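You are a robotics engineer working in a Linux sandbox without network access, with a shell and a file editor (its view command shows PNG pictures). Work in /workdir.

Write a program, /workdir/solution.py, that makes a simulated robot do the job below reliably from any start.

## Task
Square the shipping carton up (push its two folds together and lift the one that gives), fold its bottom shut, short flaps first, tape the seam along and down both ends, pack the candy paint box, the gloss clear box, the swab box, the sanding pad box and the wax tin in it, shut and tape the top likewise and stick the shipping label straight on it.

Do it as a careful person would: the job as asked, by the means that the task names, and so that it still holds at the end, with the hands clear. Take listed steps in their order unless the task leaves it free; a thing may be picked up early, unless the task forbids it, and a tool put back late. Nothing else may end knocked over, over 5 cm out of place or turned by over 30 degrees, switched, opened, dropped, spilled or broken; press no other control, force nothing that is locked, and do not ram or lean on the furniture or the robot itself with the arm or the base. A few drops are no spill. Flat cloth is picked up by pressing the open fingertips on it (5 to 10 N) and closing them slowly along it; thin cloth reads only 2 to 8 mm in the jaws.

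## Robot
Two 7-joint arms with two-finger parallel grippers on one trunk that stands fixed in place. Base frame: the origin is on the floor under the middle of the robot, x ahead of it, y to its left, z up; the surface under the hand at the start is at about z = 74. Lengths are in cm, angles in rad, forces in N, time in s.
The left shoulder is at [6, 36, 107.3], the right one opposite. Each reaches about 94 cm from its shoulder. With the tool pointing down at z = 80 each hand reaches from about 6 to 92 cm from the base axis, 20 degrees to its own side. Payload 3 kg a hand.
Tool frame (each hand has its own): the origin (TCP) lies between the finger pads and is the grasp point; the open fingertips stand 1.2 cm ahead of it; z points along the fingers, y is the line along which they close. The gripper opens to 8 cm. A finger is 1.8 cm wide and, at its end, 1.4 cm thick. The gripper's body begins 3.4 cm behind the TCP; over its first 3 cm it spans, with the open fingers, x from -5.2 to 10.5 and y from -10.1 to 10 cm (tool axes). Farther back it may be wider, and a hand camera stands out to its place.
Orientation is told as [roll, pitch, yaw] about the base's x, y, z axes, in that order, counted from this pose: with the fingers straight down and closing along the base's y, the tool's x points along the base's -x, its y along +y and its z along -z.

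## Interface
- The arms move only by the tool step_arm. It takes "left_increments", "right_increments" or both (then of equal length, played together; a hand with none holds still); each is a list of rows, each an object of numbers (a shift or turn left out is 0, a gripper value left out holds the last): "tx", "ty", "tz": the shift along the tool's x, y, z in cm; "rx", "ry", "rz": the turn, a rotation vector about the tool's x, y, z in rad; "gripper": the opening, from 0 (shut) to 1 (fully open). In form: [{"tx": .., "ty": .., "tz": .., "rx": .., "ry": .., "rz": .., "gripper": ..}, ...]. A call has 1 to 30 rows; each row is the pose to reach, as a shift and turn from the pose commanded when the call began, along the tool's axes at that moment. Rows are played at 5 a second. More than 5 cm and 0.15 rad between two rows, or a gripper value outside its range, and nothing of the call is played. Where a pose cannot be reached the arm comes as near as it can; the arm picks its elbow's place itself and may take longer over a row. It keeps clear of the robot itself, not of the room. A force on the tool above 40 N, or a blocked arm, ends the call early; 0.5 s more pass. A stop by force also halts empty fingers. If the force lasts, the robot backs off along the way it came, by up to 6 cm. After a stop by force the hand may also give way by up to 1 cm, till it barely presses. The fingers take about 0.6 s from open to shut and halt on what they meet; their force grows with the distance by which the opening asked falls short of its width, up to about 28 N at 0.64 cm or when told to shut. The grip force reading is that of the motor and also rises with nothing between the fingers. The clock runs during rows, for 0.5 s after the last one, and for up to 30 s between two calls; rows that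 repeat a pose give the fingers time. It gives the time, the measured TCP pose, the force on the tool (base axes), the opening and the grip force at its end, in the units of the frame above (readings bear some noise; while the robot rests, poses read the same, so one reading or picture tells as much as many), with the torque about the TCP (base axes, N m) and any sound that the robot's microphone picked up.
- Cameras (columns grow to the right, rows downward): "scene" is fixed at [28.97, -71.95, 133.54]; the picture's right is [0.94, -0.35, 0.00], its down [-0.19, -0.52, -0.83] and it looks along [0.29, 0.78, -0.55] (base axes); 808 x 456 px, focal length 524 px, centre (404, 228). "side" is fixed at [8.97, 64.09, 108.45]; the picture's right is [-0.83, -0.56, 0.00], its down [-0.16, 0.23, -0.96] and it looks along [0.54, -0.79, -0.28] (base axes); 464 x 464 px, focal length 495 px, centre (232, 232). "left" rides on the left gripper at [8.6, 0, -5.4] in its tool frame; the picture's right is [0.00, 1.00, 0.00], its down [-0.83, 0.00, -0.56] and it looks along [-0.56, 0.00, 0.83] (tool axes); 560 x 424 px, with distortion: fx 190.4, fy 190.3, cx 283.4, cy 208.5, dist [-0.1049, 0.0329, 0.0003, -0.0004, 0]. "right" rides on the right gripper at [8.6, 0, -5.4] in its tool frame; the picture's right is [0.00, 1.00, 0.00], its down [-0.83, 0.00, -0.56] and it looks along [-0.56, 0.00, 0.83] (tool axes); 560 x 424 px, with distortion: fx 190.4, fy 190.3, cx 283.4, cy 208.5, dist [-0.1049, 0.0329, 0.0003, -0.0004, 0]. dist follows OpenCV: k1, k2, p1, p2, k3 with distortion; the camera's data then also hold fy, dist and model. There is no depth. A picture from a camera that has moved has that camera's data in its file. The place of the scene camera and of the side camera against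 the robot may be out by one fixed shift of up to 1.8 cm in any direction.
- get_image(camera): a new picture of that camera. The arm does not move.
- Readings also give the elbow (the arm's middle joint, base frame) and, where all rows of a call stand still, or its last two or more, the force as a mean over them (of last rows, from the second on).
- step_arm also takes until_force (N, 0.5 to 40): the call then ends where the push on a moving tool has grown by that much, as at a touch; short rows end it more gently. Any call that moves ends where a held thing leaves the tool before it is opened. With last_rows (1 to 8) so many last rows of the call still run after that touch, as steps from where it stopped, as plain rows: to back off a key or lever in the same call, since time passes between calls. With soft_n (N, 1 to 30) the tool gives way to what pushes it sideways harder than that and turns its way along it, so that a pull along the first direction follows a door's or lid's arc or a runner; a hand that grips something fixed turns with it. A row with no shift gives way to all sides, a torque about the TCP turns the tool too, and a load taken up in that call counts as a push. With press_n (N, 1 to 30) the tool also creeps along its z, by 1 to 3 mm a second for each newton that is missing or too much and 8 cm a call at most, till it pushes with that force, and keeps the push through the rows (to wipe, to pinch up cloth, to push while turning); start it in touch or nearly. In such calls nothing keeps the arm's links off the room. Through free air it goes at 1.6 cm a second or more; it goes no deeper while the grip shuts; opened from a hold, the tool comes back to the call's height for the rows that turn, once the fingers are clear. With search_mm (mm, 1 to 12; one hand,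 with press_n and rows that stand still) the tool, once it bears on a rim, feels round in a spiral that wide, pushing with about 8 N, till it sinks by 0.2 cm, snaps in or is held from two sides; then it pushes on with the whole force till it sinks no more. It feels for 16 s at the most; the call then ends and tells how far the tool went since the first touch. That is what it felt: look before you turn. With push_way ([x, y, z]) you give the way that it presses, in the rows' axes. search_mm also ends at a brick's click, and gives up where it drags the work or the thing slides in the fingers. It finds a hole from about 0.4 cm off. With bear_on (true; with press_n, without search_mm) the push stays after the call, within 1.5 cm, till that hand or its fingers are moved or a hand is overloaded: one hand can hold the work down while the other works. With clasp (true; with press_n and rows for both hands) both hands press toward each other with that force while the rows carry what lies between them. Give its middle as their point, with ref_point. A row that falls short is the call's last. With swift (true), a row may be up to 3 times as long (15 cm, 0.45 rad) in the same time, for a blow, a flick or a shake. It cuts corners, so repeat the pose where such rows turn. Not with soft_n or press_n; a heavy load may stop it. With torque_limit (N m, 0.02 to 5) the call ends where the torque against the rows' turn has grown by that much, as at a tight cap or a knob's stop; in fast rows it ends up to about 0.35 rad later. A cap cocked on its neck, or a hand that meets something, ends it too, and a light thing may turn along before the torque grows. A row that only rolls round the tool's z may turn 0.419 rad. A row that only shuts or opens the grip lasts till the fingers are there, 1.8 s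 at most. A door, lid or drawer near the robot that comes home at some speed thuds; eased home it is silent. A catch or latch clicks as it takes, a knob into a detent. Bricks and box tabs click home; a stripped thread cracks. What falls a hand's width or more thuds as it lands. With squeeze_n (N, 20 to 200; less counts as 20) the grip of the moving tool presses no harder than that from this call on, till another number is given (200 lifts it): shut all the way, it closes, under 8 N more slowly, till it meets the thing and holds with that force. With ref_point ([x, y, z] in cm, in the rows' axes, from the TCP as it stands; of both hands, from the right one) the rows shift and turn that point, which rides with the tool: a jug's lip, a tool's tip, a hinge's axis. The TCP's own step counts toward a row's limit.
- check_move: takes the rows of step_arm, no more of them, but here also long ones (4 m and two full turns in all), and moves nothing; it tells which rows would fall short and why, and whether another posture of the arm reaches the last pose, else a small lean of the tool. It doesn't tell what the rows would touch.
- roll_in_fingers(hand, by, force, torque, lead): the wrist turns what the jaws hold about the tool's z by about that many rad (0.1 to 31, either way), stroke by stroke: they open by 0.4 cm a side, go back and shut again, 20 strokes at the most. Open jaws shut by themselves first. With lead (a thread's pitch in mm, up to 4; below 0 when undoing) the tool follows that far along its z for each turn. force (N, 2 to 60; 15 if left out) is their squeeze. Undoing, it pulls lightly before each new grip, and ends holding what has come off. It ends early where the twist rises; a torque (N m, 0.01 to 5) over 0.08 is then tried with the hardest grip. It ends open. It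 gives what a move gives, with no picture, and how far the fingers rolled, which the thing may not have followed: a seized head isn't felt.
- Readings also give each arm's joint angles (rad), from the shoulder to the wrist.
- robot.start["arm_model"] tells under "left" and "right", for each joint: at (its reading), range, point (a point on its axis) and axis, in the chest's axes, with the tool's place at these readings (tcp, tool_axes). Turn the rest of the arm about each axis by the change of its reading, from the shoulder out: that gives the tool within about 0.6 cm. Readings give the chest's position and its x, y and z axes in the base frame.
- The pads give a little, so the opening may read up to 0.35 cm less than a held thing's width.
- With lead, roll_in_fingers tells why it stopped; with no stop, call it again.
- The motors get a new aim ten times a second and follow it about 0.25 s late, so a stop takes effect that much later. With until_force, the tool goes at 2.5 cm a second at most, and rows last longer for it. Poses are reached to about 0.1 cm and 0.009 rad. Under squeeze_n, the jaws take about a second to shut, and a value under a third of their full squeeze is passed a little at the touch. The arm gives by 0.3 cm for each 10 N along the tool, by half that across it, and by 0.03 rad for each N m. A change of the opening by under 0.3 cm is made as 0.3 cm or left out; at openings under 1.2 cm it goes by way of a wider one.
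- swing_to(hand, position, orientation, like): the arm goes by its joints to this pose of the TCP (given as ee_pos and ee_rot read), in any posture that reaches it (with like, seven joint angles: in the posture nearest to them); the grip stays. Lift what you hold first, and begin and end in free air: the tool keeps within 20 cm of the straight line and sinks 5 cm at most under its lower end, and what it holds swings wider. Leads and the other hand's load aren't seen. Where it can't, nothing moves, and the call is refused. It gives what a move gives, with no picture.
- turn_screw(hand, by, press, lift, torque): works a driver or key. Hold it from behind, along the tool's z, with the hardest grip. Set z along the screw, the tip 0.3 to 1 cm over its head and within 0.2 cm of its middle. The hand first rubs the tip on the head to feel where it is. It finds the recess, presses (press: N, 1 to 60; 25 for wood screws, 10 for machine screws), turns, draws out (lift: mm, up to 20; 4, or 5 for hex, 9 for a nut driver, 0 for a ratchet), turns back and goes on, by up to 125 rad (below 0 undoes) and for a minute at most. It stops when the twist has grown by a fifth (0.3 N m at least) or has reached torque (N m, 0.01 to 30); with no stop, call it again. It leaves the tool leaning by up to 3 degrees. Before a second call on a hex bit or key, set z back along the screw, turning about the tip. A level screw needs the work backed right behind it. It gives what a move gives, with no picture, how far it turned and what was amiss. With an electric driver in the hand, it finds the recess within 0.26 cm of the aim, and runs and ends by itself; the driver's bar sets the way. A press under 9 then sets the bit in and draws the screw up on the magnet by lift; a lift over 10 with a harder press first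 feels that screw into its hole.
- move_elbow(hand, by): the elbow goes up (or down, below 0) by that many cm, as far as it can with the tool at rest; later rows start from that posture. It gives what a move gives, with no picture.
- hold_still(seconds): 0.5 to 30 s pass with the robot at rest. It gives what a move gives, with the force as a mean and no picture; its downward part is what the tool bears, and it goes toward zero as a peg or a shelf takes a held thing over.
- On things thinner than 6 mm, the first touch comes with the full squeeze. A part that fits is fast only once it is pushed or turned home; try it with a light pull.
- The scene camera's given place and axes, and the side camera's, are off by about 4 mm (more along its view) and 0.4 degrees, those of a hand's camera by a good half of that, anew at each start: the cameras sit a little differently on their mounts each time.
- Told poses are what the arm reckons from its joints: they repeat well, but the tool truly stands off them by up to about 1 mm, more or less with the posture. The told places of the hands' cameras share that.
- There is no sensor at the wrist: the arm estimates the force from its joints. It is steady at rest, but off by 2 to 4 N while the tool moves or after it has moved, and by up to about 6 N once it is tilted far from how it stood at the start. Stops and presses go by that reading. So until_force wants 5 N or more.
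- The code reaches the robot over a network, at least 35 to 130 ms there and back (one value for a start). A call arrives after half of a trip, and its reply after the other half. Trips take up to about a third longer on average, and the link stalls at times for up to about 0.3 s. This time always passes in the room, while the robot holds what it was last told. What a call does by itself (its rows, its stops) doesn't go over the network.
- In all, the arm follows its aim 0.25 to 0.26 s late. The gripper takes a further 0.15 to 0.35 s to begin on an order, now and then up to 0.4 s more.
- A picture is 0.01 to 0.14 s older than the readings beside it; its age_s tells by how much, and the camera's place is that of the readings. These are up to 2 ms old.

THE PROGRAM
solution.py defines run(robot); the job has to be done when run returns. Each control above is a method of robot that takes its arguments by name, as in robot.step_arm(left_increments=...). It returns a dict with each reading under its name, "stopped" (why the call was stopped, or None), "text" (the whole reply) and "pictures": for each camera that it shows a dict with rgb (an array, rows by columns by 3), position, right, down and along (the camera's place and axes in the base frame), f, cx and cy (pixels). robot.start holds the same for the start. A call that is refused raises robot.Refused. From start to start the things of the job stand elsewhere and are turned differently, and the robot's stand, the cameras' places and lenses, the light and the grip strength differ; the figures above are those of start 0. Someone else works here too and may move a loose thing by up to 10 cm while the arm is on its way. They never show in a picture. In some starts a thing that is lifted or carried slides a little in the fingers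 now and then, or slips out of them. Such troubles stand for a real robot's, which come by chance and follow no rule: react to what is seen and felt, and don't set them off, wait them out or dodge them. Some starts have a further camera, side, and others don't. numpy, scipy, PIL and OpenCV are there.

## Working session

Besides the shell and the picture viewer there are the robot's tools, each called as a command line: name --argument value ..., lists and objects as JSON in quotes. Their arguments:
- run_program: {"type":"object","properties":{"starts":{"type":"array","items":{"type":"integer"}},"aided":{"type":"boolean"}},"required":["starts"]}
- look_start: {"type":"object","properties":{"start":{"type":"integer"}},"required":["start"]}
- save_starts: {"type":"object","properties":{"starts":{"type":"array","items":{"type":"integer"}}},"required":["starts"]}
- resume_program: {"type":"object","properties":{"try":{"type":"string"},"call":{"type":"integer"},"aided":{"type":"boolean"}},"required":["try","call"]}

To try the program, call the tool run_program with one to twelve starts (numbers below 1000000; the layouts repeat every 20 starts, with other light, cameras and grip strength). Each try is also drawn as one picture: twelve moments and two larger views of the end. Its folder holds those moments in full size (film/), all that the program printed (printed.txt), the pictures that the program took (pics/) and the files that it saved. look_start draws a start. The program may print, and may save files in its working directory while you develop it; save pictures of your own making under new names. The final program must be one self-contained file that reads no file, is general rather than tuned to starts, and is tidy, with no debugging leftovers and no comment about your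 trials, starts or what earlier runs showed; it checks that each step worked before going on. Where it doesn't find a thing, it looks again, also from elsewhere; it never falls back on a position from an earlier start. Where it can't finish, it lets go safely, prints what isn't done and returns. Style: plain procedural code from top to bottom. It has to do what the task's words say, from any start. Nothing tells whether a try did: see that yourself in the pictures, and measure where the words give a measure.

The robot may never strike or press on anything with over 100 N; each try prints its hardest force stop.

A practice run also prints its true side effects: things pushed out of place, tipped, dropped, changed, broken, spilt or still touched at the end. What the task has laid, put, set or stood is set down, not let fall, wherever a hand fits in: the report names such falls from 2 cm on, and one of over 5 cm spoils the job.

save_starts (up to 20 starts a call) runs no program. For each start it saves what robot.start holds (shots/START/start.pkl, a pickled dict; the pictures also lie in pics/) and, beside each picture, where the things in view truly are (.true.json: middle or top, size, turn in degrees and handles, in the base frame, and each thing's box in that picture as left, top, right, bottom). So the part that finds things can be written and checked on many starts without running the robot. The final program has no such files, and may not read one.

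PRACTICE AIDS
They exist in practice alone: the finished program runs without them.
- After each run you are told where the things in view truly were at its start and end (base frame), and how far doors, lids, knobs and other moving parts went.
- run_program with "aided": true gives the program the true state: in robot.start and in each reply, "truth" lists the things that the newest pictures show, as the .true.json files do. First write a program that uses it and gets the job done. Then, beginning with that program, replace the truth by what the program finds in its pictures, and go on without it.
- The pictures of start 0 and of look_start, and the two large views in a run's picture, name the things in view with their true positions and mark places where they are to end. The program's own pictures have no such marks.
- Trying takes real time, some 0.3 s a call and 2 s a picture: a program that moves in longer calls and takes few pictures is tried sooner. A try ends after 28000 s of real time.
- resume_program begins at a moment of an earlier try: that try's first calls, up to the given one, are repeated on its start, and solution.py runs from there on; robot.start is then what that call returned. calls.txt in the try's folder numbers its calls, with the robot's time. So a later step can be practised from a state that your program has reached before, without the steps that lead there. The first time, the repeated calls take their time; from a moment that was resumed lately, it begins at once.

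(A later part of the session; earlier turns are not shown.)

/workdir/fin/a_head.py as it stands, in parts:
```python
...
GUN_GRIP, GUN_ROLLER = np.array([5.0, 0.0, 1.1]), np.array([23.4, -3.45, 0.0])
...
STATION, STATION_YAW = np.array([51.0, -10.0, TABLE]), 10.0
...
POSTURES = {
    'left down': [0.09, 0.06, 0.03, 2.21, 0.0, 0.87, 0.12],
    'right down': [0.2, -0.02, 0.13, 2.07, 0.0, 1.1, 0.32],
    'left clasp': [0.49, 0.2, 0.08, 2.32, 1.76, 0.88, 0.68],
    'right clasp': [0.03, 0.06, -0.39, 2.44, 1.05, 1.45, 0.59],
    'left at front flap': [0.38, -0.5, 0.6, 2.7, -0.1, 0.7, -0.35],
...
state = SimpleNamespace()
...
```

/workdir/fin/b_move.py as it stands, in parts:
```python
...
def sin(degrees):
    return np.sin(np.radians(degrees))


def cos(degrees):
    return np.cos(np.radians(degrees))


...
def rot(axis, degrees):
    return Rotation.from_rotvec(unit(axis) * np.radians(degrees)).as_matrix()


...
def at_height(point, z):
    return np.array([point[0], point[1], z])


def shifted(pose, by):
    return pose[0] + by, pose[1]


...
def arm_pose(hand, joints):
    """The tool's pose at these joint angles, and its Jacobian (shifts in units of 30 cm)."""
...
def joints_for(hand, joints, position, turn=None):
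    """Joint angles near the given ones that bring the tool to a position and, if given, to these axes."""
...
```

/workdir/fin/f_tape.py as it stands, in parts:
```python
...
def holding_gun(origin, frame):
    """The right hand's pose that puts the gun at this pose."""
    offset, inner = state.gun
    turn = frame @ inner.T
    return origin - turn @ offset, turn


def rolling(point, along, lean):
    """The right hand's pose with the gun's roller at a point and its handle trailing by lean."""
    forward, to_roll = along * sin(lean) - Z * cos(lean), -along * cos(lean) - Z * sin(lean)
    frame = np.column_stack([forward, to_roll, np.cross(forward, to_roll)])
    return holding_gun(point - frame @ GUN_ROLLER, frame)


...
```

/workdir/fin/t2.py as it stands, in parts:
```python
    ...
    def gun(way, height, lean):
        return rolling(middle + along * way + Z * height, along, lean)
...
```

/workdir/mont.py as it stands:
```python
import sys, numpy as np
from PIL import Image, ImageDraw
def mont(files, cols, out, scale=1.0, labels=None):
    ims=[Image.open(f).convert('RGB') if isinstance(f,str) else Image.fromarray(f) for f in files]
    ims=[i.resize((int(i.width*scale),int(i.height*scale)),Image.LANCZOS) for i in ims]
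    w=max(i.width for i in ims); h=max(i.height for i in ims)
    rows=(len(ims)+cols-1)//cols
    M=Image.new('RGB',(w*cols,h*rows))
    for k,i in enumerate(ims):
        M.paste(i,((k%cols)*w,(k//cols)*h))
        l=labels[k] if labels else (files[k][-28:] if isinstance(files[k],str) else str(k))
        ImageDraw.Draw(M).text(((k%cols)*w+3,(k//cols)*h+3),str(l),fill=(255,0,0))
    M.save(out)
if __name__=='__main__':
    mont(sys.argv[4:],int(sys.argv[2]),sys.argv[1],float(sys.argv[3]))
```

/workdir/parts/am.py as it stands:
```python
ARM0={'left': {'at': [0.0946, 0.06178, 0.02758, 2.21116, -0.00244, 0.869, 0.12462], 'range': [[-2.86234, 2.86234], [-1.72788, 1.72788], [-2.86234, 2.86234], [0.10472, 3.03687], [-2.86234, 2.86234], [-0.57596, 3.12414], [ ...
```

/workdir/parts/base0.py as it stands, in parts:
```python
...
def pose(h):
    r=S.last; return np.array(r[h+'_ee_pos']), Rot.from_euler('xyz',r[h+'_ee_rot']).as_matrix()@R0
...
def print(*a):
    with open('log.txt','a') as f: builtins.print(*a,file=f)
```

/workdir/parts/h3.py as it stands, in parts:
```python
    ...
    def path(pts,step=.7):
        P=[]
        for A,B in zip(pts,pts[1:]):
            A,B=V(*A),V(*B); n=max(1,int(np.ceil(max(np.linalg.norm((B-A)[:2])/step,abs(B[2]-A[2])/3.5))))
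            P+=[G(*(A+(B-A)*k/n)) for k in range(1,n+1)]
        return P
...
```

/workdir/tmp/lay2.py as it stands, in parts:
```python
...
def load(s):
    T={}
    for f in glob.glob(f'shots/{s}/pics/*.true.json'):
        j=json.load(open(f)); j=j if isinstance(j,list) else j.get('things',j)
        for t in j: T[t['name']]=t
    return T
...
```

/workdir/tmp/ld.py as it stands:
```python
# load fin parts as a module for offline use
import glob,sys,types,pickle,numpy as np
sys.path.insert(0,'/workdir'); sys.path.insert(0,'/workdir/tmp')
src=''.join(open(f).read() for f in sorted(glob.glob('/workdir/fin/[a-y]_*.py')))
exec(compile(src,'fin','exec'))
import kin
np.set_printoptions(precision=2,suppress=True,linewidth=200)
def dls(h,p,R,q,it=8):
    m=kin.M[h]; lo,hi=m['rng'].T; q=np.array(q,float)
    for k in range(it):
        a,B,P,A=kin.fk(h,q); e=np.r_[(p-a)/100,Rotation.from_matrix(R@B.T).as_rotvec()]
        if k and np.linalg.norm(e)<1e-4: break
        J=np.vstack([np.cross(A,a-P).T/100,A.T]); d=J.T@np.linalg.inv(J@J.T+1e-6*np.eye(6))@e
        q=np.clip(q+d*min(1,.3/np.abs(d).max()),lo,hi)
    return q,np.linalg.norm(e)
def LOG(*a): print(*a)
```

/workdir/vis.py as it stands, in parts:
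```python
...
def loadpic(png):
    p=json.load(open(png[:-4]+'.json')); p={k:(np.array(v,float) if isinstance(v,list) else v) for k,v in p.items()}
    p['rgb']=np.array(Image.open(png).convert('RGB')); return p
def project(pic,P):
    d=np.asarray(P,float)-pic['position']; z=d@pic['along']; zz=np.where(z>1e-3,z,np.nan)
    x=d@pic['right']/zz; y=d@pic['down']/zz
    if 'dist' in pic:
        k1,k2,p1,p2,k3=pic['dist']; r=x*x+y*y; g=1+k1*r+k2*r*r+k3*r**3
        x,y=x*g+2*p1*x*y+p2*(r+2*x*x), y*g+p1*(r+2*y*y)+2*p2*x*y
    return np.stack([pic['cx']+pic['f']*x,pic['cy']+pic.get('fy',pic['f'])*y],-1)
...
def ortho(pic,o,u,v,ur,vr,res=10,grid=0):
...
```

```bash
cd /workdir; ls runs/054_start4/pics runs/050_start4/*.pkl | tr '\n' ' ' | cut -c1-900; ./py - <<'E'
import pickle,glob,numpy as np,cv2,sys
sys.path.insert(0,'.')
from vis import *
out=[]
for h,s in (('left',1),('right',-1)):
    d=pickle.load(open(glob.glob(f'runs/050_start4/v*Btaped_{h}.pkl')[0],'rb')); p=d['pic']
    a=np.radians(10); al=np.array([-np.sin(a),np.cos(a),0]); ac=np.array([np.cos(a),np.sin(a),0]); m=np.array([42.7,-11.9,0])+ac*8.65
    out.append(ortho(p,m+al*s*12.35+[0,0,92.9],ac*s,[0,0,-1],(-11,11),(-2,20),res=20,grid=2))
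    out.append(cv2.resize(p['rgb'],(581,440)))
Image.fromarray(np.vstack([np.hstack(out[:2]),np.hstack(out[2:])])).save('tmp/m.png')
E
```

```text
runs/050_start4/v001_Btaped_left.pkl runs/050_start4/v002_Btaped_right.pkl runs/050_start4/v003_upright_left.pkl runs/050_start4/v004_upright_right.pkl runs/050_start4/v005_good_left.pkl runs/050_start4/v006_good_left.pkl runs/050_start4/v007_held_left.pkl runs/050_start4/v008_packed_left.pkl runs/050_start4/v009_good_left.pkl runs/050_start4/v010_good_left.pkl runs/050_start4/v011_held_left.pkl runs/050_start4/v012_packed_left.pkl runs/050_start4/v013_good_left.pkl runs/050_start4/v014_good_left.pkl runs/050_start4/v015_held_left.pkl runs/050_start4/v016_packed_left.pkl runs/050_start4/v017_good_left.pkl runs/050_start4/v018_good_left.pkl runs/050_start4/v019_held_left.pkl runs/050_start4/v020_packed_left.pkl runs/050_start4/v021_good_left.pkl  runs/054_start4/pics: 462_scene.json 462_scene.png 471_scene.json 471_scene.png 
```

View /workdir/tmp/m.png

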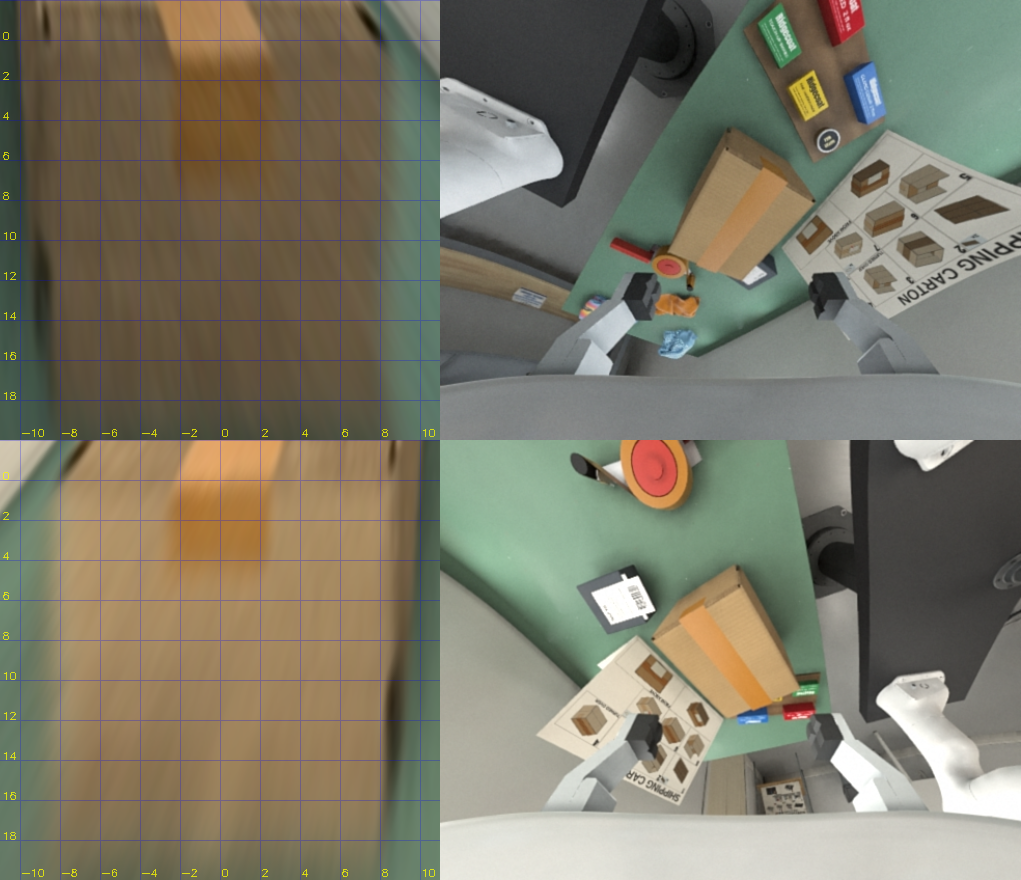

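```bash
cd /workdir; cat parts/am.py | cut -c1-200 | head -3; ./py - <<'E'
exec(open('tmp/ld.py').read()); exec(open('parts/am.py').read())
state.arms=ARM0; state.last={'chest position':np.array([0,0,107.31])}
g=np.array([[cos(35.47),0,sin(35.47)],[0,-1,0]]); G=np.column_stack([g[0],g[1],np.cross(g[0],g[1])]); state.gun=-G@np.array([5.01,0,1.05]),G
def sim(start,pose,posture,rise):
    hand='right'; start=np.array(start); origin=arm_pose(hand,start)[0][0]
    end=joints_for(hand,np.array(POSTURES[f'{hand} {posture}']),*pose)
    hops=max(1,int(np.ceil(np.abs(end-start).max()/0.8))); Q=[start]
    for share in np.arange(1,hops)/hops:
        Q.append(joints_for(hand,start+(end-start)*share,origin+(pose[0]-origin)*share+Z*rise*sin(180*share)))
    Q.append(end)
    for a,b in zip(Q,Q[1:]):
        for s in (0,.5):
            q=a+(b-a)*s; p,R=arm_pose(hand,q)[0]
            print(q,p,'roller',p+R@(state.gun[0]+G@GUN_ROLLER),'heel',p+R@(state.gun[0]+G@[-7,0,0]))
    print(end)
rest=np.array([41.,-47,76.9]),rot(Z,5)
for top,q in ((84.5,[0.16,0.51,1.16,1.94,-1.6,1.53,1.34]),(92.9,[-1.29,-0.52,2.35,1.54,-0.84,1.19,0.88])):
    al=rot(Z,10)@Y; P=rolling(at_height(STATION,top+6)+al*16,al,-40); q=joints_for('right',q,*P); print(top)
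    sim(q,shifted(holding_gun(*rest),Z*(top-60)),'at gun',6)
E
```

```text
ARM0={'left': {'at': [0.0946, 0.06178, 0.02758, 2.21116, -0.00244, 0.869, 0.12462], 'range': [[-2.86234, 2.86234], [-1.72788, 1.72788], [-2.86234, 2.86234], [0.10472, 3.03687], [-2.86234, 2.86234], [-
84.5
[ 0.18  0.52  1.15  1.92 -1.61  1.54  1.33] [ 45.59  14.61 106.81] roller [48.22  5.76 90.5 ] heel [ 45.29  22.4  116.01]
[-0.26  0.26  1.47  2.16 -1.66  1.51  1.06] [ 45.99   7.02 113.17] roller [ 51.99  -6.23 101.35] heel [ 43.56  17.25 119.06]
[-0.69 -0.    1.8   2.41 -1.71  1.48  0.79] [ 45.69  -0.68 109.96] roller [ 52.53 -17.97 107.61] heel [ 42.91  11.03 109.23]
[-1.28  0.44  1.97  2.57 -1.94  0.92  0.52] [ 49.81  -8.61 101.87] roller [ 57.8  -23.27  93.36] heel [ 44.63   1.9  104.73]
[-1.86  0.88  2.15  2.74 -2.16  0.36  0.25] [ 45.79 -15.98 110.63] roller [ 58.15 -23.84  98.94] heel [ 37.29  -9.27 115.93]
[-2.06  0.79  2.1   2.67 -2.35  0.07 -0.02] [ 47.25 -22.92 109.83] roller [ 62.57 -30.68 102.33] heel [ 36.95 -17.05 112.02]
[-2.27  0.69  2.05  2.6  -2.54 -0.23 -0.29] [ 45.89 -31.27 107.78] roller [ 63.1  -37.36 103.56] heel [ 34.49 -27.34 107.7 ]
[-2.52  0.48  2.21  2.51 -2.66 -0.31 -0.56] [ 46.86 -38.55 105.84] roller [ 64.94 -43.44 105.34] heel [ 35.14 -36.71 103.67]
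[-2.78  0.26  2.37  2.41 -2.78 -0.4  -0.83]
92.9
[-1.18 -0.25  2.24  1.88 -1.05  1.09  1.08] [ 45.59  14.61 115.21] roller [48.22  5.76 98.9 ] heel [ 45.29  22.4  124.41]
[-1.46  0.21  2.36  2.21 -1.31  0.86  0.81] [ 49.86   3.12 115.67] roller [52.22 -6.03 99.49] heel [ 48.85  11.28 124.5 ]
[-1.73  0.67  2.48  2.54 -1.56  0.63  0.55] [ 45.73  -5.78 118.95] roller [ 52.36 -13.28 103.11] heel [ 41.23   1.36 127.56]
[-2.09  0.68  2.44  2.55 -1.94  0.18  0.28] [ 49.14 -14.98 120.39] roller [ 61.71 -22.95 109.01] heel [ 40.73  -8.06 125.57]
[-2.45  0.7   2.4   2.56 -2.31 -0.28  0.02] [ 45.86 -26.17 117.5 ] roller [ 61.91 -33.19 110.83] heel [ 35.18 -20.81 119.13]
[-2.61  0.53  2.52  2.42 -2.54 -0.39 -0.25] [ 48.01 -30.35 115.72] roller [ 65.89 -35.92 114.98] heel [ 36.53 -27.45 113.47]
[-2.78  0.35  2.65  2.27 -2.78 -0.5  -0.52]
```

```bash
cd /workdir; cat > tmp/ret.py <<'E'
exec(open('tmp/ld.py').read()); exec(open('parts/am.py').read())
state.arms=ARM0; state.last={'chest position':np.array([0,0,107.31])}
g=np.array([[cos(35.47),0,sin(35.47)],[0,-1,0]]); G=np.column_stack([g[0],g[1],np.cross(g[0],g[1])]); state.gun=-G@np.array([5.01,0,1.05]),G
def sim(start,pose,posture,rise):
    hand='right'; start=np.array(start); origin=arm_pose(hand,start)[0][0]
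    end=joints_for(hand,np.array(POSTURES[f'{hand} {posture}']),*pose)
    hops=max(1,int(np.ceil(np.abs(end-start).max()/0.8))); Q=[start]
    for share in np.arange(1,hops)/hops:
        Q.append(joints_for(hand,start+(end-start)*share,origin+(pose[0]-origin)*share+Z*rise*sin(180*share)))
    Q.append(end)
    for a,b in zip(Q,Q[1:]):
        for s in (0,.5):
            q=a+(b-a)*s; p,R=arm_pose(hand,q)[0]
            print(q,p,'roller',p+R@(state.gun[0]+G@GUN_ROLLER),'heel',p+R@(state.gun[0]+G@[-7,0,0]))
    print(end); return end
rest=np.array([41.,-47,76.9]),rot(Z,5)
E
./py - <<'E'
exec(open('tmp/ret.py').read())
for top,q,n in ((84.5,[0.16,0.51,1.16,1.94,-1.6,1.53,1.34],'low'),(92.9,[-1.29,-0.52,2.35,1.54,-0.84,1.19,0.88],'high')):
    al=rot(Z,10)@Y; P=rolling(at_height(STATION,top+8)+al*16,al,-40); q=joints_for('right',q,*P); print(top)
    q=sim(q,rolling(at_height(STATION,top+7)-al*19,al,40),'taping '+n,5)
    q=sim(q,shifted(holding_gun(*rest),Z*14),'at gun',8)
E
```

```text
84.5
[ 0.16  0.5   1.17  1.91 -1.58  1.54  1.3 ] [ 45.59  14.61 108.81] roller [48.22  5.76 92.5 ] heel [ 45.29  22.4  118.01]
[-0.22  0.14  1.37  2.14 -1.58  1.44  1.36] [ 47.4    5.7  114.75] roller [ 53.44  -4.35 100.13] heel [ 45.31  14.09 123.14]
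[-0.6  -0.22  1.57  2.38 -1.58  1.34  1.43] [ 48.99  -4.64 111.32] roller [ 55.81 -18.75 101.05] heel [ 46.76   5.86 116.81]
[-1.18  0.18  1.63  2.41 -1.79  0.5   1.49] [ 56.32 -12.99  99.66] roller [ 55.62 -17.14  81.4 ] heel [ 57.81  -7.87 110.48]
[-1.76  0.58  1.68  2.45 -2.   -0.33  1.55] [ 52.38 -23.89 109.51] roller [ 48.32 -13.62  94.37] heel [ 55.46 -27.98 120.43]
[-1.77  0.67  1.48  2.38 -2.06 -0.36  1.61] [ 55.18 -33.62 107.63] roller [ 52.36 -21.01  94.06] heel [ 57.95 -39.5  117.78]
[-1.77  0.77  1.28  2.31 -2.12 -0.39  1.68]
[-1.77  0.77  1.28  2.31 -2.12 -0.39  1.68] [ 55.78 -43.14 103.37] roller [ 54.3  -28.71  91.5 ] heel [ 58.15 -50.56 112.57]
[-1.85  0.75  1.34  2.34 -2.11 -0.4   1.31] [ 54.81 -43.53 104.67] roller [ 54.21 -33.08  89.12] heel [ 56.03 -47.84 115.86]
[-1.92  0.73  1.4   2.37 -2.1  -0.4   0.95] [ 53.82 -43.82 105.79] roller [ 55.22 -38.08  88.01] heel [ 53.21 -44.77 117.79]
[-1.99  0.71  1.44  2.41 -2.09 -0.39  0.58] [ 52.84 -44.2  106.16] roller [ 56.86 -43.33  87.88] heel [ 50.13 -41.95 117.69]
[-2.06  0.7   1.48  2.44 -2.08 -0.39  0.21] [ 51.86 -44.51 106.41] roller [ 58.91 -48.06  89.42] heel [ 46.92 -39.65 116.27]
[-2.11  0.68  1.51  2.48 -2.08 -0.35 -0.15] [ 50.91 -44.86 105.3 ] roller [ 60.6  -52.06  90.97] heel [ 44.13 -38.17 112.68]
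[-2.16  0.67  1.53  2.53 -2.07 -0.32 -0.52] [ 49.91 -45.19 104.13] roller [ 62.18 -54.54  93.49] heel [ 41.44 -37.85 108.56]
[-2.18  0.64  1.52  2.57 -2.07 -0.25 -0.88] [ 49.04 -45.51 101.52] roller [ 63.32 -55.58  94.74] heel [ 39.29 -38.61 103.15]
[-2.2   0.61  1.52  2.61 -2.06 -0.18 -1.25] [ 47.95 -45.88  98.94] roller [ 64.11 -54.76  95.62] heel [ 37.08 -40.7   98.35]
[-2.17  0.56  1.51  2.65 -2.05 -0.07 -1.62] [ 47.21 -46.04  95.31] roller [ 64.92 -52.04  94.1 ] heel [ 35.49 -43.69  93.73]
[-2.15  0.51  1.49  2.68 -2.04  0.05 -1.98]
92.9
[-1.17 -0.23  2.24  1.86 -1.05  1.12  1.04] [ 45.59  14.61 117.21] roller [ 48.22   5.76 100.9 ] heel [ 45.29  22.4  126.41]
[-1.32  0.23  2.26  2.12 -1.2   0.94  1.2 ] [ 50.34   3.72 118.54] roller [50.02  1.31 99.96] heel [ 51.79   7.7  129.82]
[-1.47  0.69  2.27  2.39 -1.35  0.77  1.36] [ 48.99  -4.64 119.72] roller [ 46.65   0.65 101.9 ] heel [ 51.63  -5.47 131.46]
[-1.68  0.67  2.07  2.41 -1.64  0.2   1.52] [ 54.82 -12.9  119.87] roller [ 53.84  -2.74 104.16] heel [ 56.36 -17.01 131.1 ]
[-1.9   0.66  1.87  2.42 -1.94 -0.36  1.68] [ 52.38 -23.89 117.91] roller [ 49.66 -10.74 104.84] heel [ 54.68 -30.13 127.97]
[-1.89  0.61  1.67  2.31 -2.08 -0.43  1.84] [ 55.75 -33.46 114.65] roller [ 53.94 -19.74 102.01] heel [ 57.94 -40.21 124.4 ]
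[-1.88  0.56  1.46  2.2  -2.21 -0.5   2.  ]
[-1.88  0.56  1.46  2.2  -2.21 -0.5   2.  ] [ 56.63 -44.   111.17] roller [ 55.82 -30.13  98.6 ] heel [ 58.64 -51.06 120.74]
[-1.95  0.58  1.51  2.23 -2.19 -0.5   1.6 ] [ 55.58 -44.28 111.55] roller [ 55.45 -34.21  95.75] heel [ 56.57 -48.35 122.85]
[-2.01  0.6   1.55  2.27 -2.17 -0.5   1.2 ] [ 54.51 -44.53 112.02] roller [ 56.32 -38.83  94.25] heel [ 53.7  -45.45 124.01]
[-2.07  0.61  1.57  2.32 -2.16 -0.48  0.8 ] [ 53.45 -44.81 111.54] roller [ 57.78 -43.81  93.33] heel [ 50.59 -42.65 123.05]
[-2.12  0.63  1.6   2.36 -2.14 -0.47  0.41] [ 52.38 -45.03 111.09] roller [ 59.75 -48.26  94.16] heel [ 47.28 -40.34 120.96]
[-2.17  0.62  1.6   2.42 -2.13 -0.44  0.01] [ 51.36 -45.33 109.16] roller [ 61.32 -52.22  94.86] heel [ 44.46 -38.78 116.56]
[-2.21  0.62  1.6   2.47 -2.11 -0.4  -0.39] [ 50.25 -45.54 107.25] roller [ 62.75 -54.61  96.63] heel [ 41.69 -38.3  111.69]
[-2.22  0.61  1.58  2.53 -2.1  -0.31 -0.79] [ 49.36 -45.81 103.85] roller [ 63.73 -55.8   97.16] heel [ 39.61 -38.9  105.43]
[-2.24  0.59  1.56  2.59 -2.08 -0.23 -1.19] [ 48.12 -46.05 100.5 ] roller [ 64.3  -54.95  97.32] heel [ 37.29 -40.8   99.8 ]
[-2.19  0.55  1.53  2.64 -2.06 -0.09 -1.58] [ 47.41 -46.14  96.07] roller [ 65.1  -52.22  95.04] heel [ 35.73 -43.7   94.36]
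[-2.15  0.51  1.49  2.68 -2.04  0.05 -1.98]
```

```bash
cd /workdir; ls runs/*/v*.pkl | sed 's/runs\///; s/_start/s/; s/.pkl//' | tr '\n' ' ' | cut -c1-3000; cat > tmp/show.py <<'E'
import pickle,glob,sys,numpy as np,cv2
from PIL import Image
def show(ims,cols=3,out='tmp/m.png',crop=None):
    ims=[np.ascontiguousarray(i[:crop] if crop else i) for i in ims]
    while len(ims)%cols: ims.append(ims[0]*0)
    Image.fromarray(np.vstack([np.hstack(ims[i:i+cols]) for i in range(0,len(ims),cols)])).save(out)
if __name__=='__main__':
    fs=[f for a in sys.argv[1:] for f in sorted(glob.glob(a))]; print(fs)
    show([pickle.load(open(f,'rb'))['pic']['rgb'] for f in fs],crop=370)
E
./py tmp/show.py 'runs/047_start4/v*flat*' 'runs/047_start4/v*lying*' 'runs/047_start4/v*Bopen*' 'runs/047_start4/v*Blong_r*' 'runs/047_start4/v*gun*' | cut -c1-700
```

```text
043s0/v001_flat_right 043s0/v002_flat_right 043s7/v001_flat_right 043s7/v002_flat_right 044s7/v001_flat_right 044s7/v002_flat_right 046s4/v001_flat_right 046s4/v002_flat_right 046s4/v003_lying_left 046s4/v004_lying_right 046s4/v005_stand_left 046s4/v006_stand_right 046s4/v007_short_left 046s4/v008_short_right 047s4/v001_flat_right 047s4/v002_flat_right 047s4/v003_lying_left 047s4/v004_lying_right 047s4/v005_Bopen_left 047s4/v006_Bopen_right 047s4/v007_Bshort_left 047s4/v008_Bshort_right 047s4/v009_Blong_left 047s4/v010_Blong_right 047s4/v011_gun_right 047s4/v012_gun_right 047s4/v013_heldgun_right 047s4/v014_heldgun_right 047s4/v015_heldgun_right 048s4/v001_heldgun_right 049s4/v001_heldgun_right 050s4/v001_Btaped_left 050s4/v002_Btaped_right 050s4/v003_upright_left 050s4/v004_upright_right 050s4/v005_good_left 050s4/v006_good_left 050s4/v007_held_left 050s4/v008_packed_left 050s4/v009_good_left 050s4/v010_good_left 050s4/v011_held_left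 050s4/v012_packed_left 050s4/v013_good_left 050s4/v014_good_left 050s4/v015_held_left 050s4/v016_packed_left 050s4/v017_good_left 050s4/v018_good_left 050s4/v019_held_left 050s4/v020_packed_left 050s4/v021_good_left 051s4/v001_good_left 051s4/v002_good_left 051s4/v003_held_left 051s4/v004_packed_left 051s4/v005_Topen_left 051s4/v006_Topen_right 051s4/v007_Tshort_left 051s4/v008_Tshort_right 053s4/v001_good_left 053s4/v002_good_left 053s4/v003_held_left 053s4/v004_packed_left 053s4/v005_good_left 053s4/v006_good_left 053s4/v007_held_left 053s4/v008_packed_left 053s4/v009_good_left 053s4/v010_good_left 053s4/v011_held_left 053s4/v012_packed_left 053s4/v013_good_left 053s4/v014_good_left 053s4/v015_held_left 053s4/v016_packed_left 053s4/v017_good_left 053s4/v018_good_left 053s4/v019_held_left 053s4/v020_packed_left 053s4/v021_Topen_left 053s4/v022_Topen_right 053s4/v023_Tshort_left 053s4/v024_Tshort_right 053s4/v025_Tlong_left 053s4/v026_Tlong_right 053s4/v027_gun_right 053s4/v028_gun_right 053s4/v029_heldgun_right 053s4/v030_heldgun_right 
['runs/047_start4/v001_flat_right.pkl', 'runs/047_start4/v002_flat_right.pkl', 'runs/047_start4/v003_lying_left.pkl', 'runs/047_start4/v004_lying_right.pkl', 'runs/047_start4/v005_Bopen_left.pkl', 'runs/047_start4/v006_Bopen_right.pkl', 'runs/047_start4/v010_Blong_right.pkl', 'runs/047_start4/v011_gun_right.pkl', 'runs/047_start4/v012_gun_right.pkl', 'runs/047_start4/v013_heldgun_right.pkl', 'runs/047_start4/v014_heldgun_right.pkl', 'runs/047_start4/v015_heldgun_right.pkl']
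```

View /workdir/tmp/m.png

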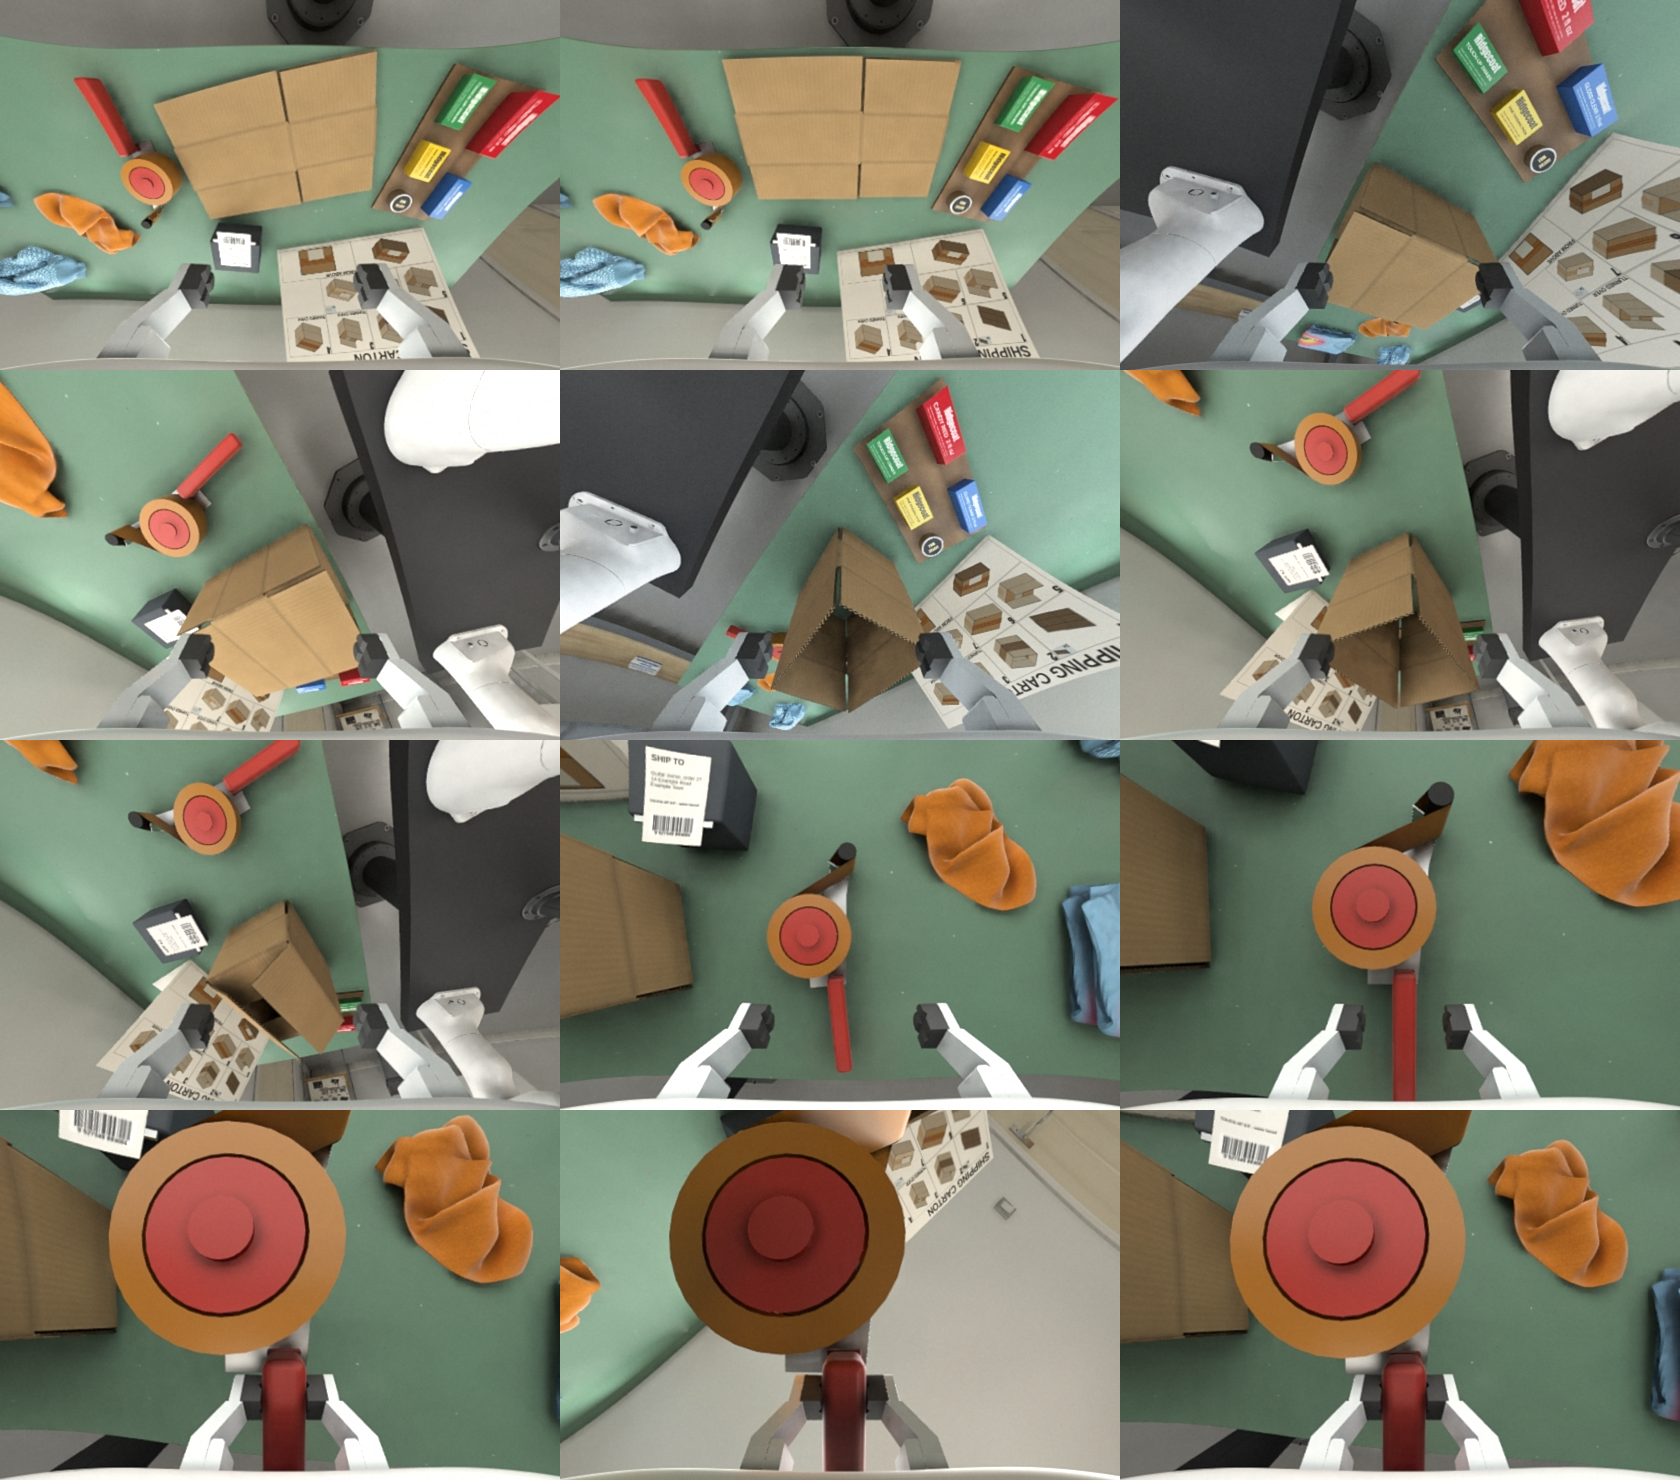

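save_starts --starts '[20,21,22,23,24,25,26,27,28,29,30,31,32,33,34,35,36,37,38,39]'

```text
shots/20: start.pkl, pics/000_scene.true.json, pics/000_right.true.json, pics/000_left.true.json, pics/000_side.true.json
shots/21: start.pkl, pics/000_scene.true.json, pics/000_right.true.json, pics/000_left.true.json, pics/000_side.true.json
shots/22: start.pkl, pics/000_scene.true.json, pics/000_right.true.json, pics/000_left.true.json, pics/000_side.true.json
shots/23: start.pkl, pics/000_scene.true.json, pics/000_right.true.json, pics/000_left.true.json, pics/000_side.true.json
shots/24: start.pkl, pics/000_scene.true.json, pics/000_right.true.json, pics/000_left.true.json, pics/000_side.true.json
shots/25: start.pkl, pics/000_scene.true.json, pics/000_right.true.json, pics/000_left.true.json, pics/000_side.true.json
shots/26: start.pkl, pics/000_scene.true.json, pics/000_right.true.json, pics/000_left.true.json, pics/000_side.true.json
shots/27: start.pkl, pics/000_scene.true.json, pics/000_right.true.json, pics/000_left.true.json, pics/000_side.true.json
shots/28: start.pkl, pics/000_scene.true.json, pics/000_right.true.json, pics/000_left.true.json, pics/000_side.true.json
shots/29: start.pkl, pics/000_scene.true.json, pics/000_right.true.json, pics/000_left.true.json, pics/000_side.true.json
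shots/30: start.pkl, pics/000_scene.true.json, pics/000_right.true.json, pics/000_left.true.json, pics/000_side.true.json
shots/31: start.pkl, pics/000_scene.true.json, pics/000_right.true.json, pics/000_left.true.json, pics/000_side.true.json
shots/32: start.pkl, pics/000_scene.true.json, pics/000_right.true.json, pics/000_left.true.json, pics/000_side.true.json
shots/33: start.pkl, pics/000_scene.true.json, pics/000_right.true.json, pics/000_left.true.json, pics/000_side.true.json
shots/34: start.pkl, pics/000_scene.true.json, pics/000_right.true.json, pics/000_left.true.json, pics/000_side.true.json
shots/35: start.pkl, pics/000_scene.true.json, pics/000_right.true.json, pics/000_left.true.json, pics/000_side.true.json
shots/36: start.pkl, pics/000_scene.true.json, pics/000_right.true.json, pics/000_left.true.json, pics/000_side.true.json
shots/37: start.pkl, pics/000_scene.true.json, pics/000_right.true.json, pics/000_left.true.json, pics/000_side.true.json
shots/38: start.pkl, pics/000_scene.true.json, pics/000_right.true.json, pics/000_left.true.json, pics/000_side.true.json
shots/39: start.pkl, pics/000_scene.true.json, pics/000_right.true.json, pics/000_left.true.json, pics/000_side.true.json
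```

```bash
cd /workdir; ls shots/25 shots/25/pics; cat shots/25/pics/000_left.true.json | cut -c1-900; ./py - <<'E'
import sys; sys.path.insert(0,'tmp')
from show import *
ims=[cv2.resize(np.array(Image.open(f'shots/{s}/pics/000_{h}.png').convert('RGB')),None,fx=.375,fy=.375,interpolation=cv2.INTER_AREA) for s in range(40) for h in ('left','right')]
show(ims,8)
E
```

```text
shots/25:
pics
start.pkl

shots/25/pics:
000_left.json
000_left.png
000_left.true.json
000_right.json
000_right.png
000_right.true.json
000_scene.json
000_scene.png
000_scene.true.json
000_side.json
000_side.png
000_side.true.json
{"time_s": 0.0, "things": [{"name": "shipping carton", "centre": [47.5, -3.6, 74.2], "size": [24.0, 10.1, 0.4], "yaw": -87.0, "tilt": 0, "foot_top_z": [74.0, 74.3], "box": [153, 33, 182, 105]}, {"name": "candy paint box", "centre": [42.6, 25.0, 76.7], "size": [10.4, 4.0, 3.8], "yaw": 0.0, "tilt": 0, "foot_top_z": [74.8, 78.6], "box": [238, -21, 274, 75]}, {"name": "shipping carton inside", "top": [43.0, -3.8, 82.8], "size": [22.8, 15.8], "yaw": -87.0}, {"name": "gloss clear box", "centre": [58.6, 25.2, 76.7], "size": [10.4, 4.0, 3.8], "yaw": 0.0, "tilt": 0, "foot_top_z": [74.8, 78.6], "box": [250, 109, 276, 168]}, {"name": "swab box", "centre": [41.2, 15.0, 75.9], "size": [8.0, 4.5, 2.2], "yaw": 0.0, "tilt": 0, "foot_top_z": [74.8, 77.0], "box": [166, -19, 216, 60]}, {"name": "sanding pad box", "centre": [52.5, 15.1, 76.3], "size": [7.4, 5.2, 3.0], "yaw": 0.0, "tilt": 0, "foot_top_z": [7
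```

View /workdir/tmp/m.png

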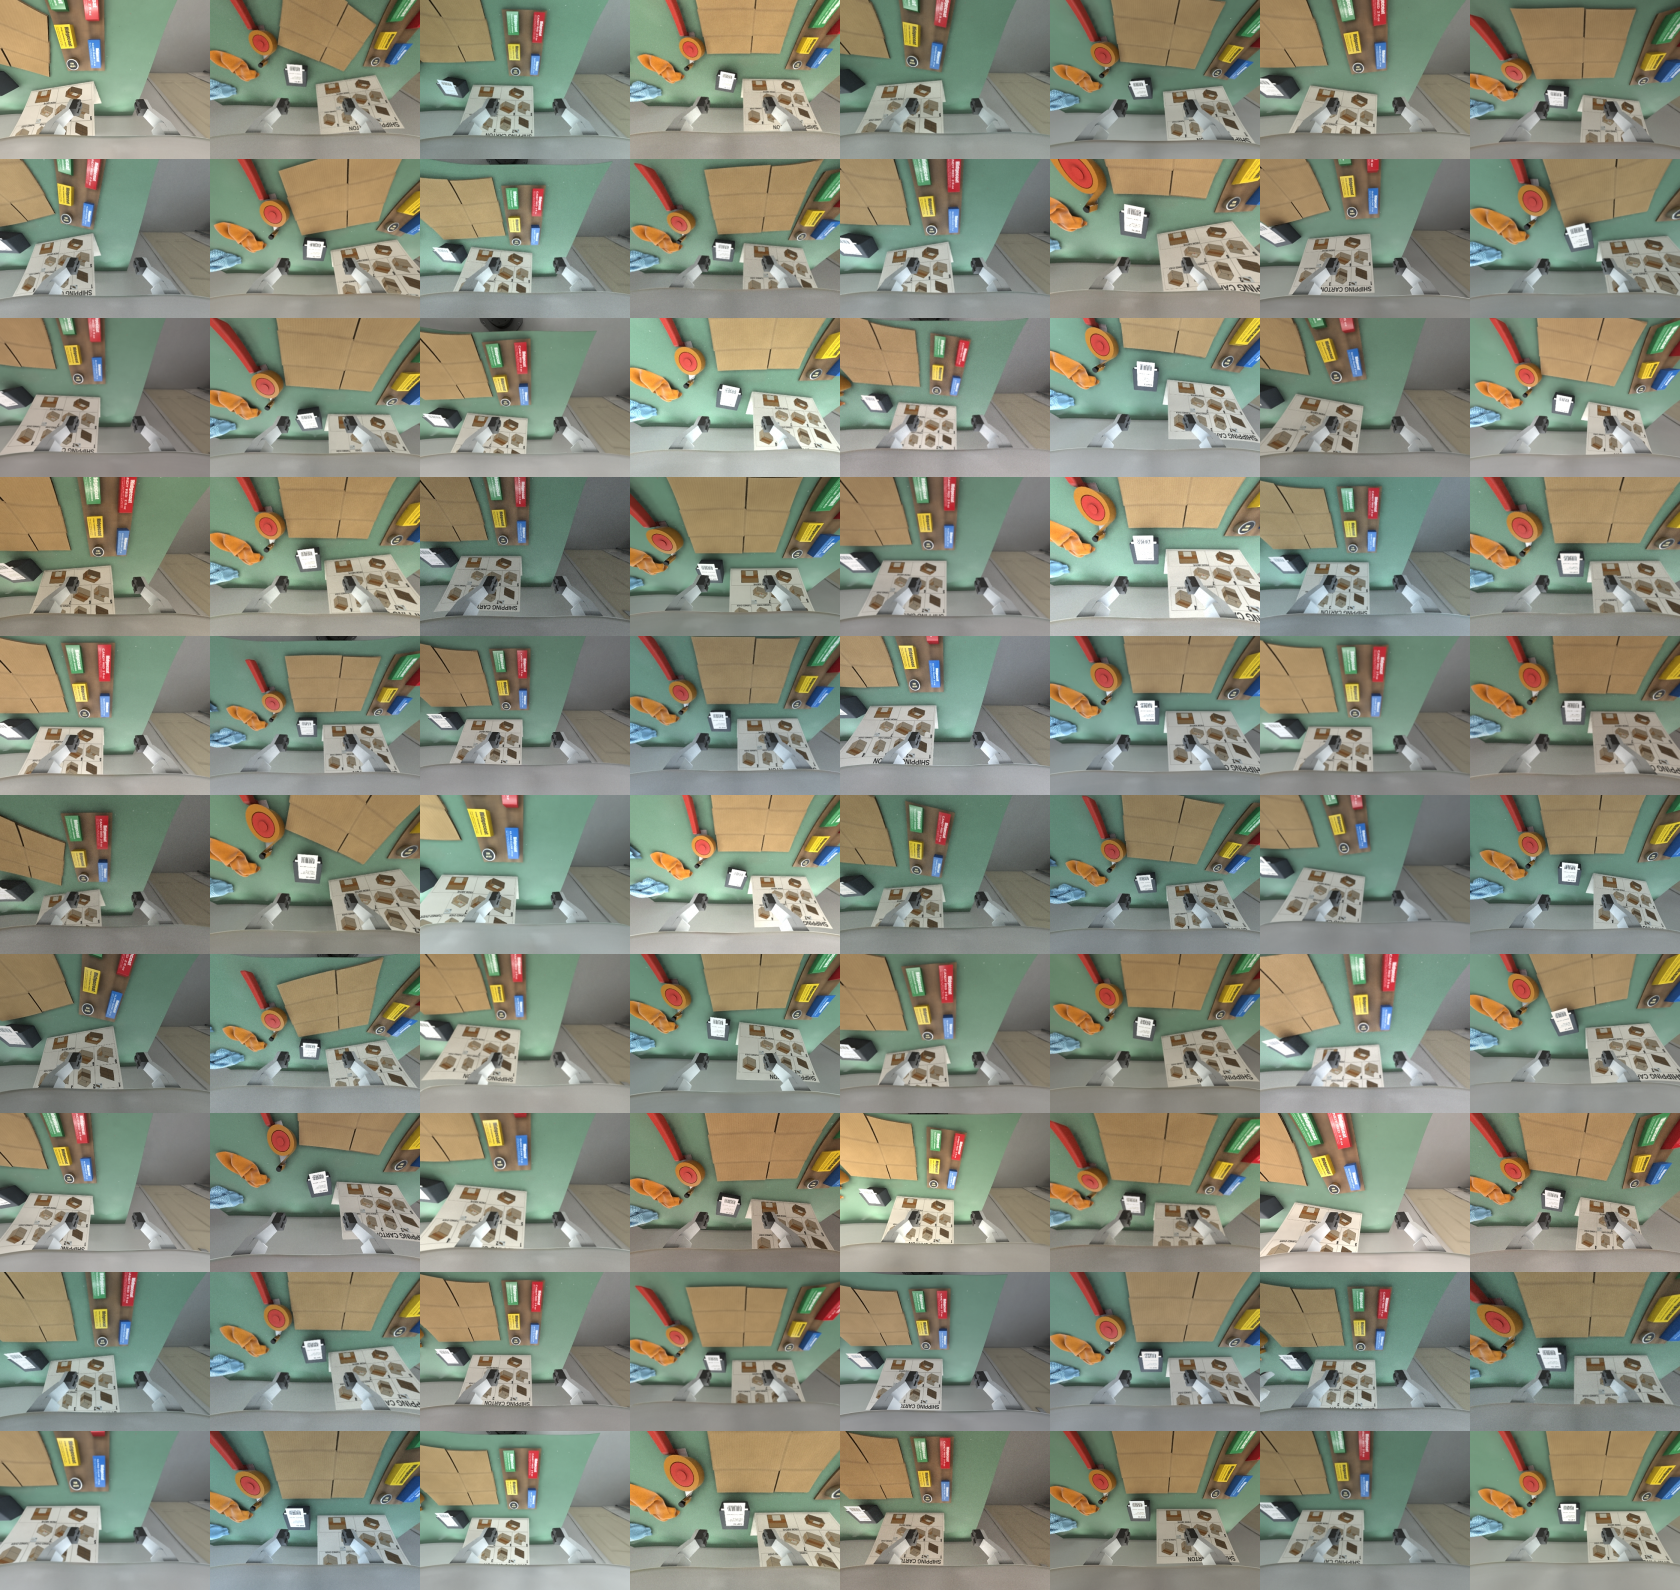

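```bash
cd /workdir; cat > tmp/col.py <<'E'
import sys; sys.path.insert(0,'.')
from vis import *
np.set_printoptions(precision=2,suppress=True,linewidth=200)
def chroma(rgb):
    l=np.log(cv2.GaussianBlur(rgb.astype(np.float32),(0,0),0.8)+4); return np.stack([l[...,0]-l[...,1],l[...,2]-l[...,1],l.mean(-1)],-1)
def R(y): a=np.radians(y); return np.array([[np.cos(a),-np.sin(a),0],[np.sin(a),np.cos(a),0],[0,0,1]])
def samp(p,c,P):
    uv=project(p,P); ok=(uv[:,0]>2)&(uv[:,0]<557)&(uv[:,1]>2)&(uv[:,1]<250); uv=uv[ok].round().astype(int)
    return c[uv[:,1],uv[:,0]]
def grid(c,yaw,a,b): return np.array([c+R(yaw)@[u,v,0] for u in np.linspace(-a,a,9) for v in np.linspace(-b,b,7)])
D={}
for s in range(40):
    T={}
    for cam in ('scene','left','right'): T.update({t['name']:t for t in json.load(open(f'shots/{s}/pics/000_{cam}.true.json'))['things']})
    for h in ('left','right'):
        p=loadpic(f'shots/{s}/pics/000_{h}.png'); c=chroma(p['rgb'])
        body=np.median(c[380:420,100:460].reshape(-1,3),0)
        d=c-body; g=(d[...,0]<-0.12)&(d[...,0]>-0.5)&(d[...,1]>-0.3)&(d[...,1]<0.02); table=np.median(c[g],0)
        S={'body':body[None],'table':c[g][::50]}
        t=T['shipping carton']; S['card']=samp(p,c,grid(np.r_[t['centre'][:2],75.3]+R(t['yaw'])@[8.5,0,0],t['yaw'],18,12))
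        for n in ('candy paint box','gloss clear box','swab box','sanding pad box','wax tin','shipping label'):
            t=T[n]; S[n]=samp(p,c,grid(np.r_[t['centre'][:2],t['foot_top_z'][1]],t['yaw'],t['size'][0]*.4*(.8 if 'tin' in n else 1),t['size'][1]*.4*(.8 if 'tin' in n else 1)))
        t=T['goods board']; S['board']=samp(p,c,grid(np.r_[t['centre'][:2],74.8],t['yaw'],.5,.5))
        t=T['red tape gun']; hd=np.array(t['handles'][0]); S['handle']=samp(p,c,grid(hd+[0,0,1.6],t['yaw'],5,.5)); S['hub']=samp(p,c,grid(hd+R(t['yaw'])@[12.6,2.56,2.45],t['yaw'],2,2))
        S['roll']=samp(p,c,np.array([hd+R(t['yaw'])@[12.6+4.5*np.cos(a),2.56+4.5*np.sin(a),2.45] for a in np.linspace(0,6.2,20)]))
        t=T.get('polishing cloth')
        if t: S['cloth']=samp(p,c,grid(np.array(t['centre']),0,1,1))
        for n,v in S.items():
            if len(v): D.setdefault(n,[]).append([np.median(v,0),np.median(v,0)-body,np.median(v,0)-table])
for n,v in D.items():
    v=np.array(v); print(f'{n:16s}',len(v),'raw',v[:,0].mean(0),v[:,0].std(0),'body',v[:,1].mean(0),v[:,1].std(0),'table',v[:,2].mean(0),v[:,2].std(0))
E
./py tmp/col.py
```

```text
Traceback (most recent call last):
  File "/workdir/tmp/col.py", line 24, in <module>
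    t=T['red tape gun']; hd=np.array(t['handles'][0]); S['handle']=samp(p,c,grid(hd+[0,0,1.6],t['yaw'],5,.5)); S['hub']=samp(p,c,grid(hd+R(t['yaw'])@[12.6,2.56,2.45],t['yaw'],2,2))
      ~^^^^^^^^^^^^^^^^
KeyError: 'red tape gun'
```

```bash
cd /workdir; ./py - <<'E'
import json,collections
C=collections.Counter()
for s in range(40):
    T={}
    for cam in ('scene','left','right'): T.update({t['name']:t for t in json.load(open(f'shots/{s}/pics/000_{cam}.true.json'))['things']})
    C.update(T.keys())
print(C)
E
sed -i "s/        t=T\['red tape gun'\]; hd/        t=[v for k,v in T.items() if 'tape gun' in k][0]; hd/" tmp/col.py; ./py tmp/col.py
```

```text
Counter({'shipping carton': 40, 'candy paint box': 40, 'shipping carton inside': 40, 'gloss clear box': 40, 'swab box': 40, 'sanding pad box': 40, 'wax tin': 40, 'shipping label': 40, 'shipping carton back top flap': 40, 'shipping carton back wall': 40, 'goods board': 32, 'label feeder': 31, 'shipping carton right wall': 31, 'shipping carton front top flap': 28, 'shipping carton back bottom flap': 24, 'shipping carton left top flap': 22, 'red tape gun': 19, 'shipping carton right top flap': 18, 'shipping carton left wall': 15, 'shipping carton right bottom flap': 11, 'shipping carton front bottom flap': 4, 'shipping carton left bottom flap': 3, 'carton leaflet': 2})Traceback (most recent call last):
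  File "/workdir/tmp/col.py", line 24, in <module>
    t=[v for k,v in T.items() if 'tape gun' in k][0]; hd=np.array(t['handles'][0]); S['handle']=samp(p,c,grid(hd+[0,0,1.6],t['yaw'],5,.5)); S['hub']=samp(p,c,grid(hd+R(t['yaw'])@[12.6,2.56,2.45],t['yaw'],2,2))
      ~~~~~~~~~~~~~~~~~~~~~~~~~~~~~~~~~~~~~~~~~~~^^^
IndexError: list index out of range
```

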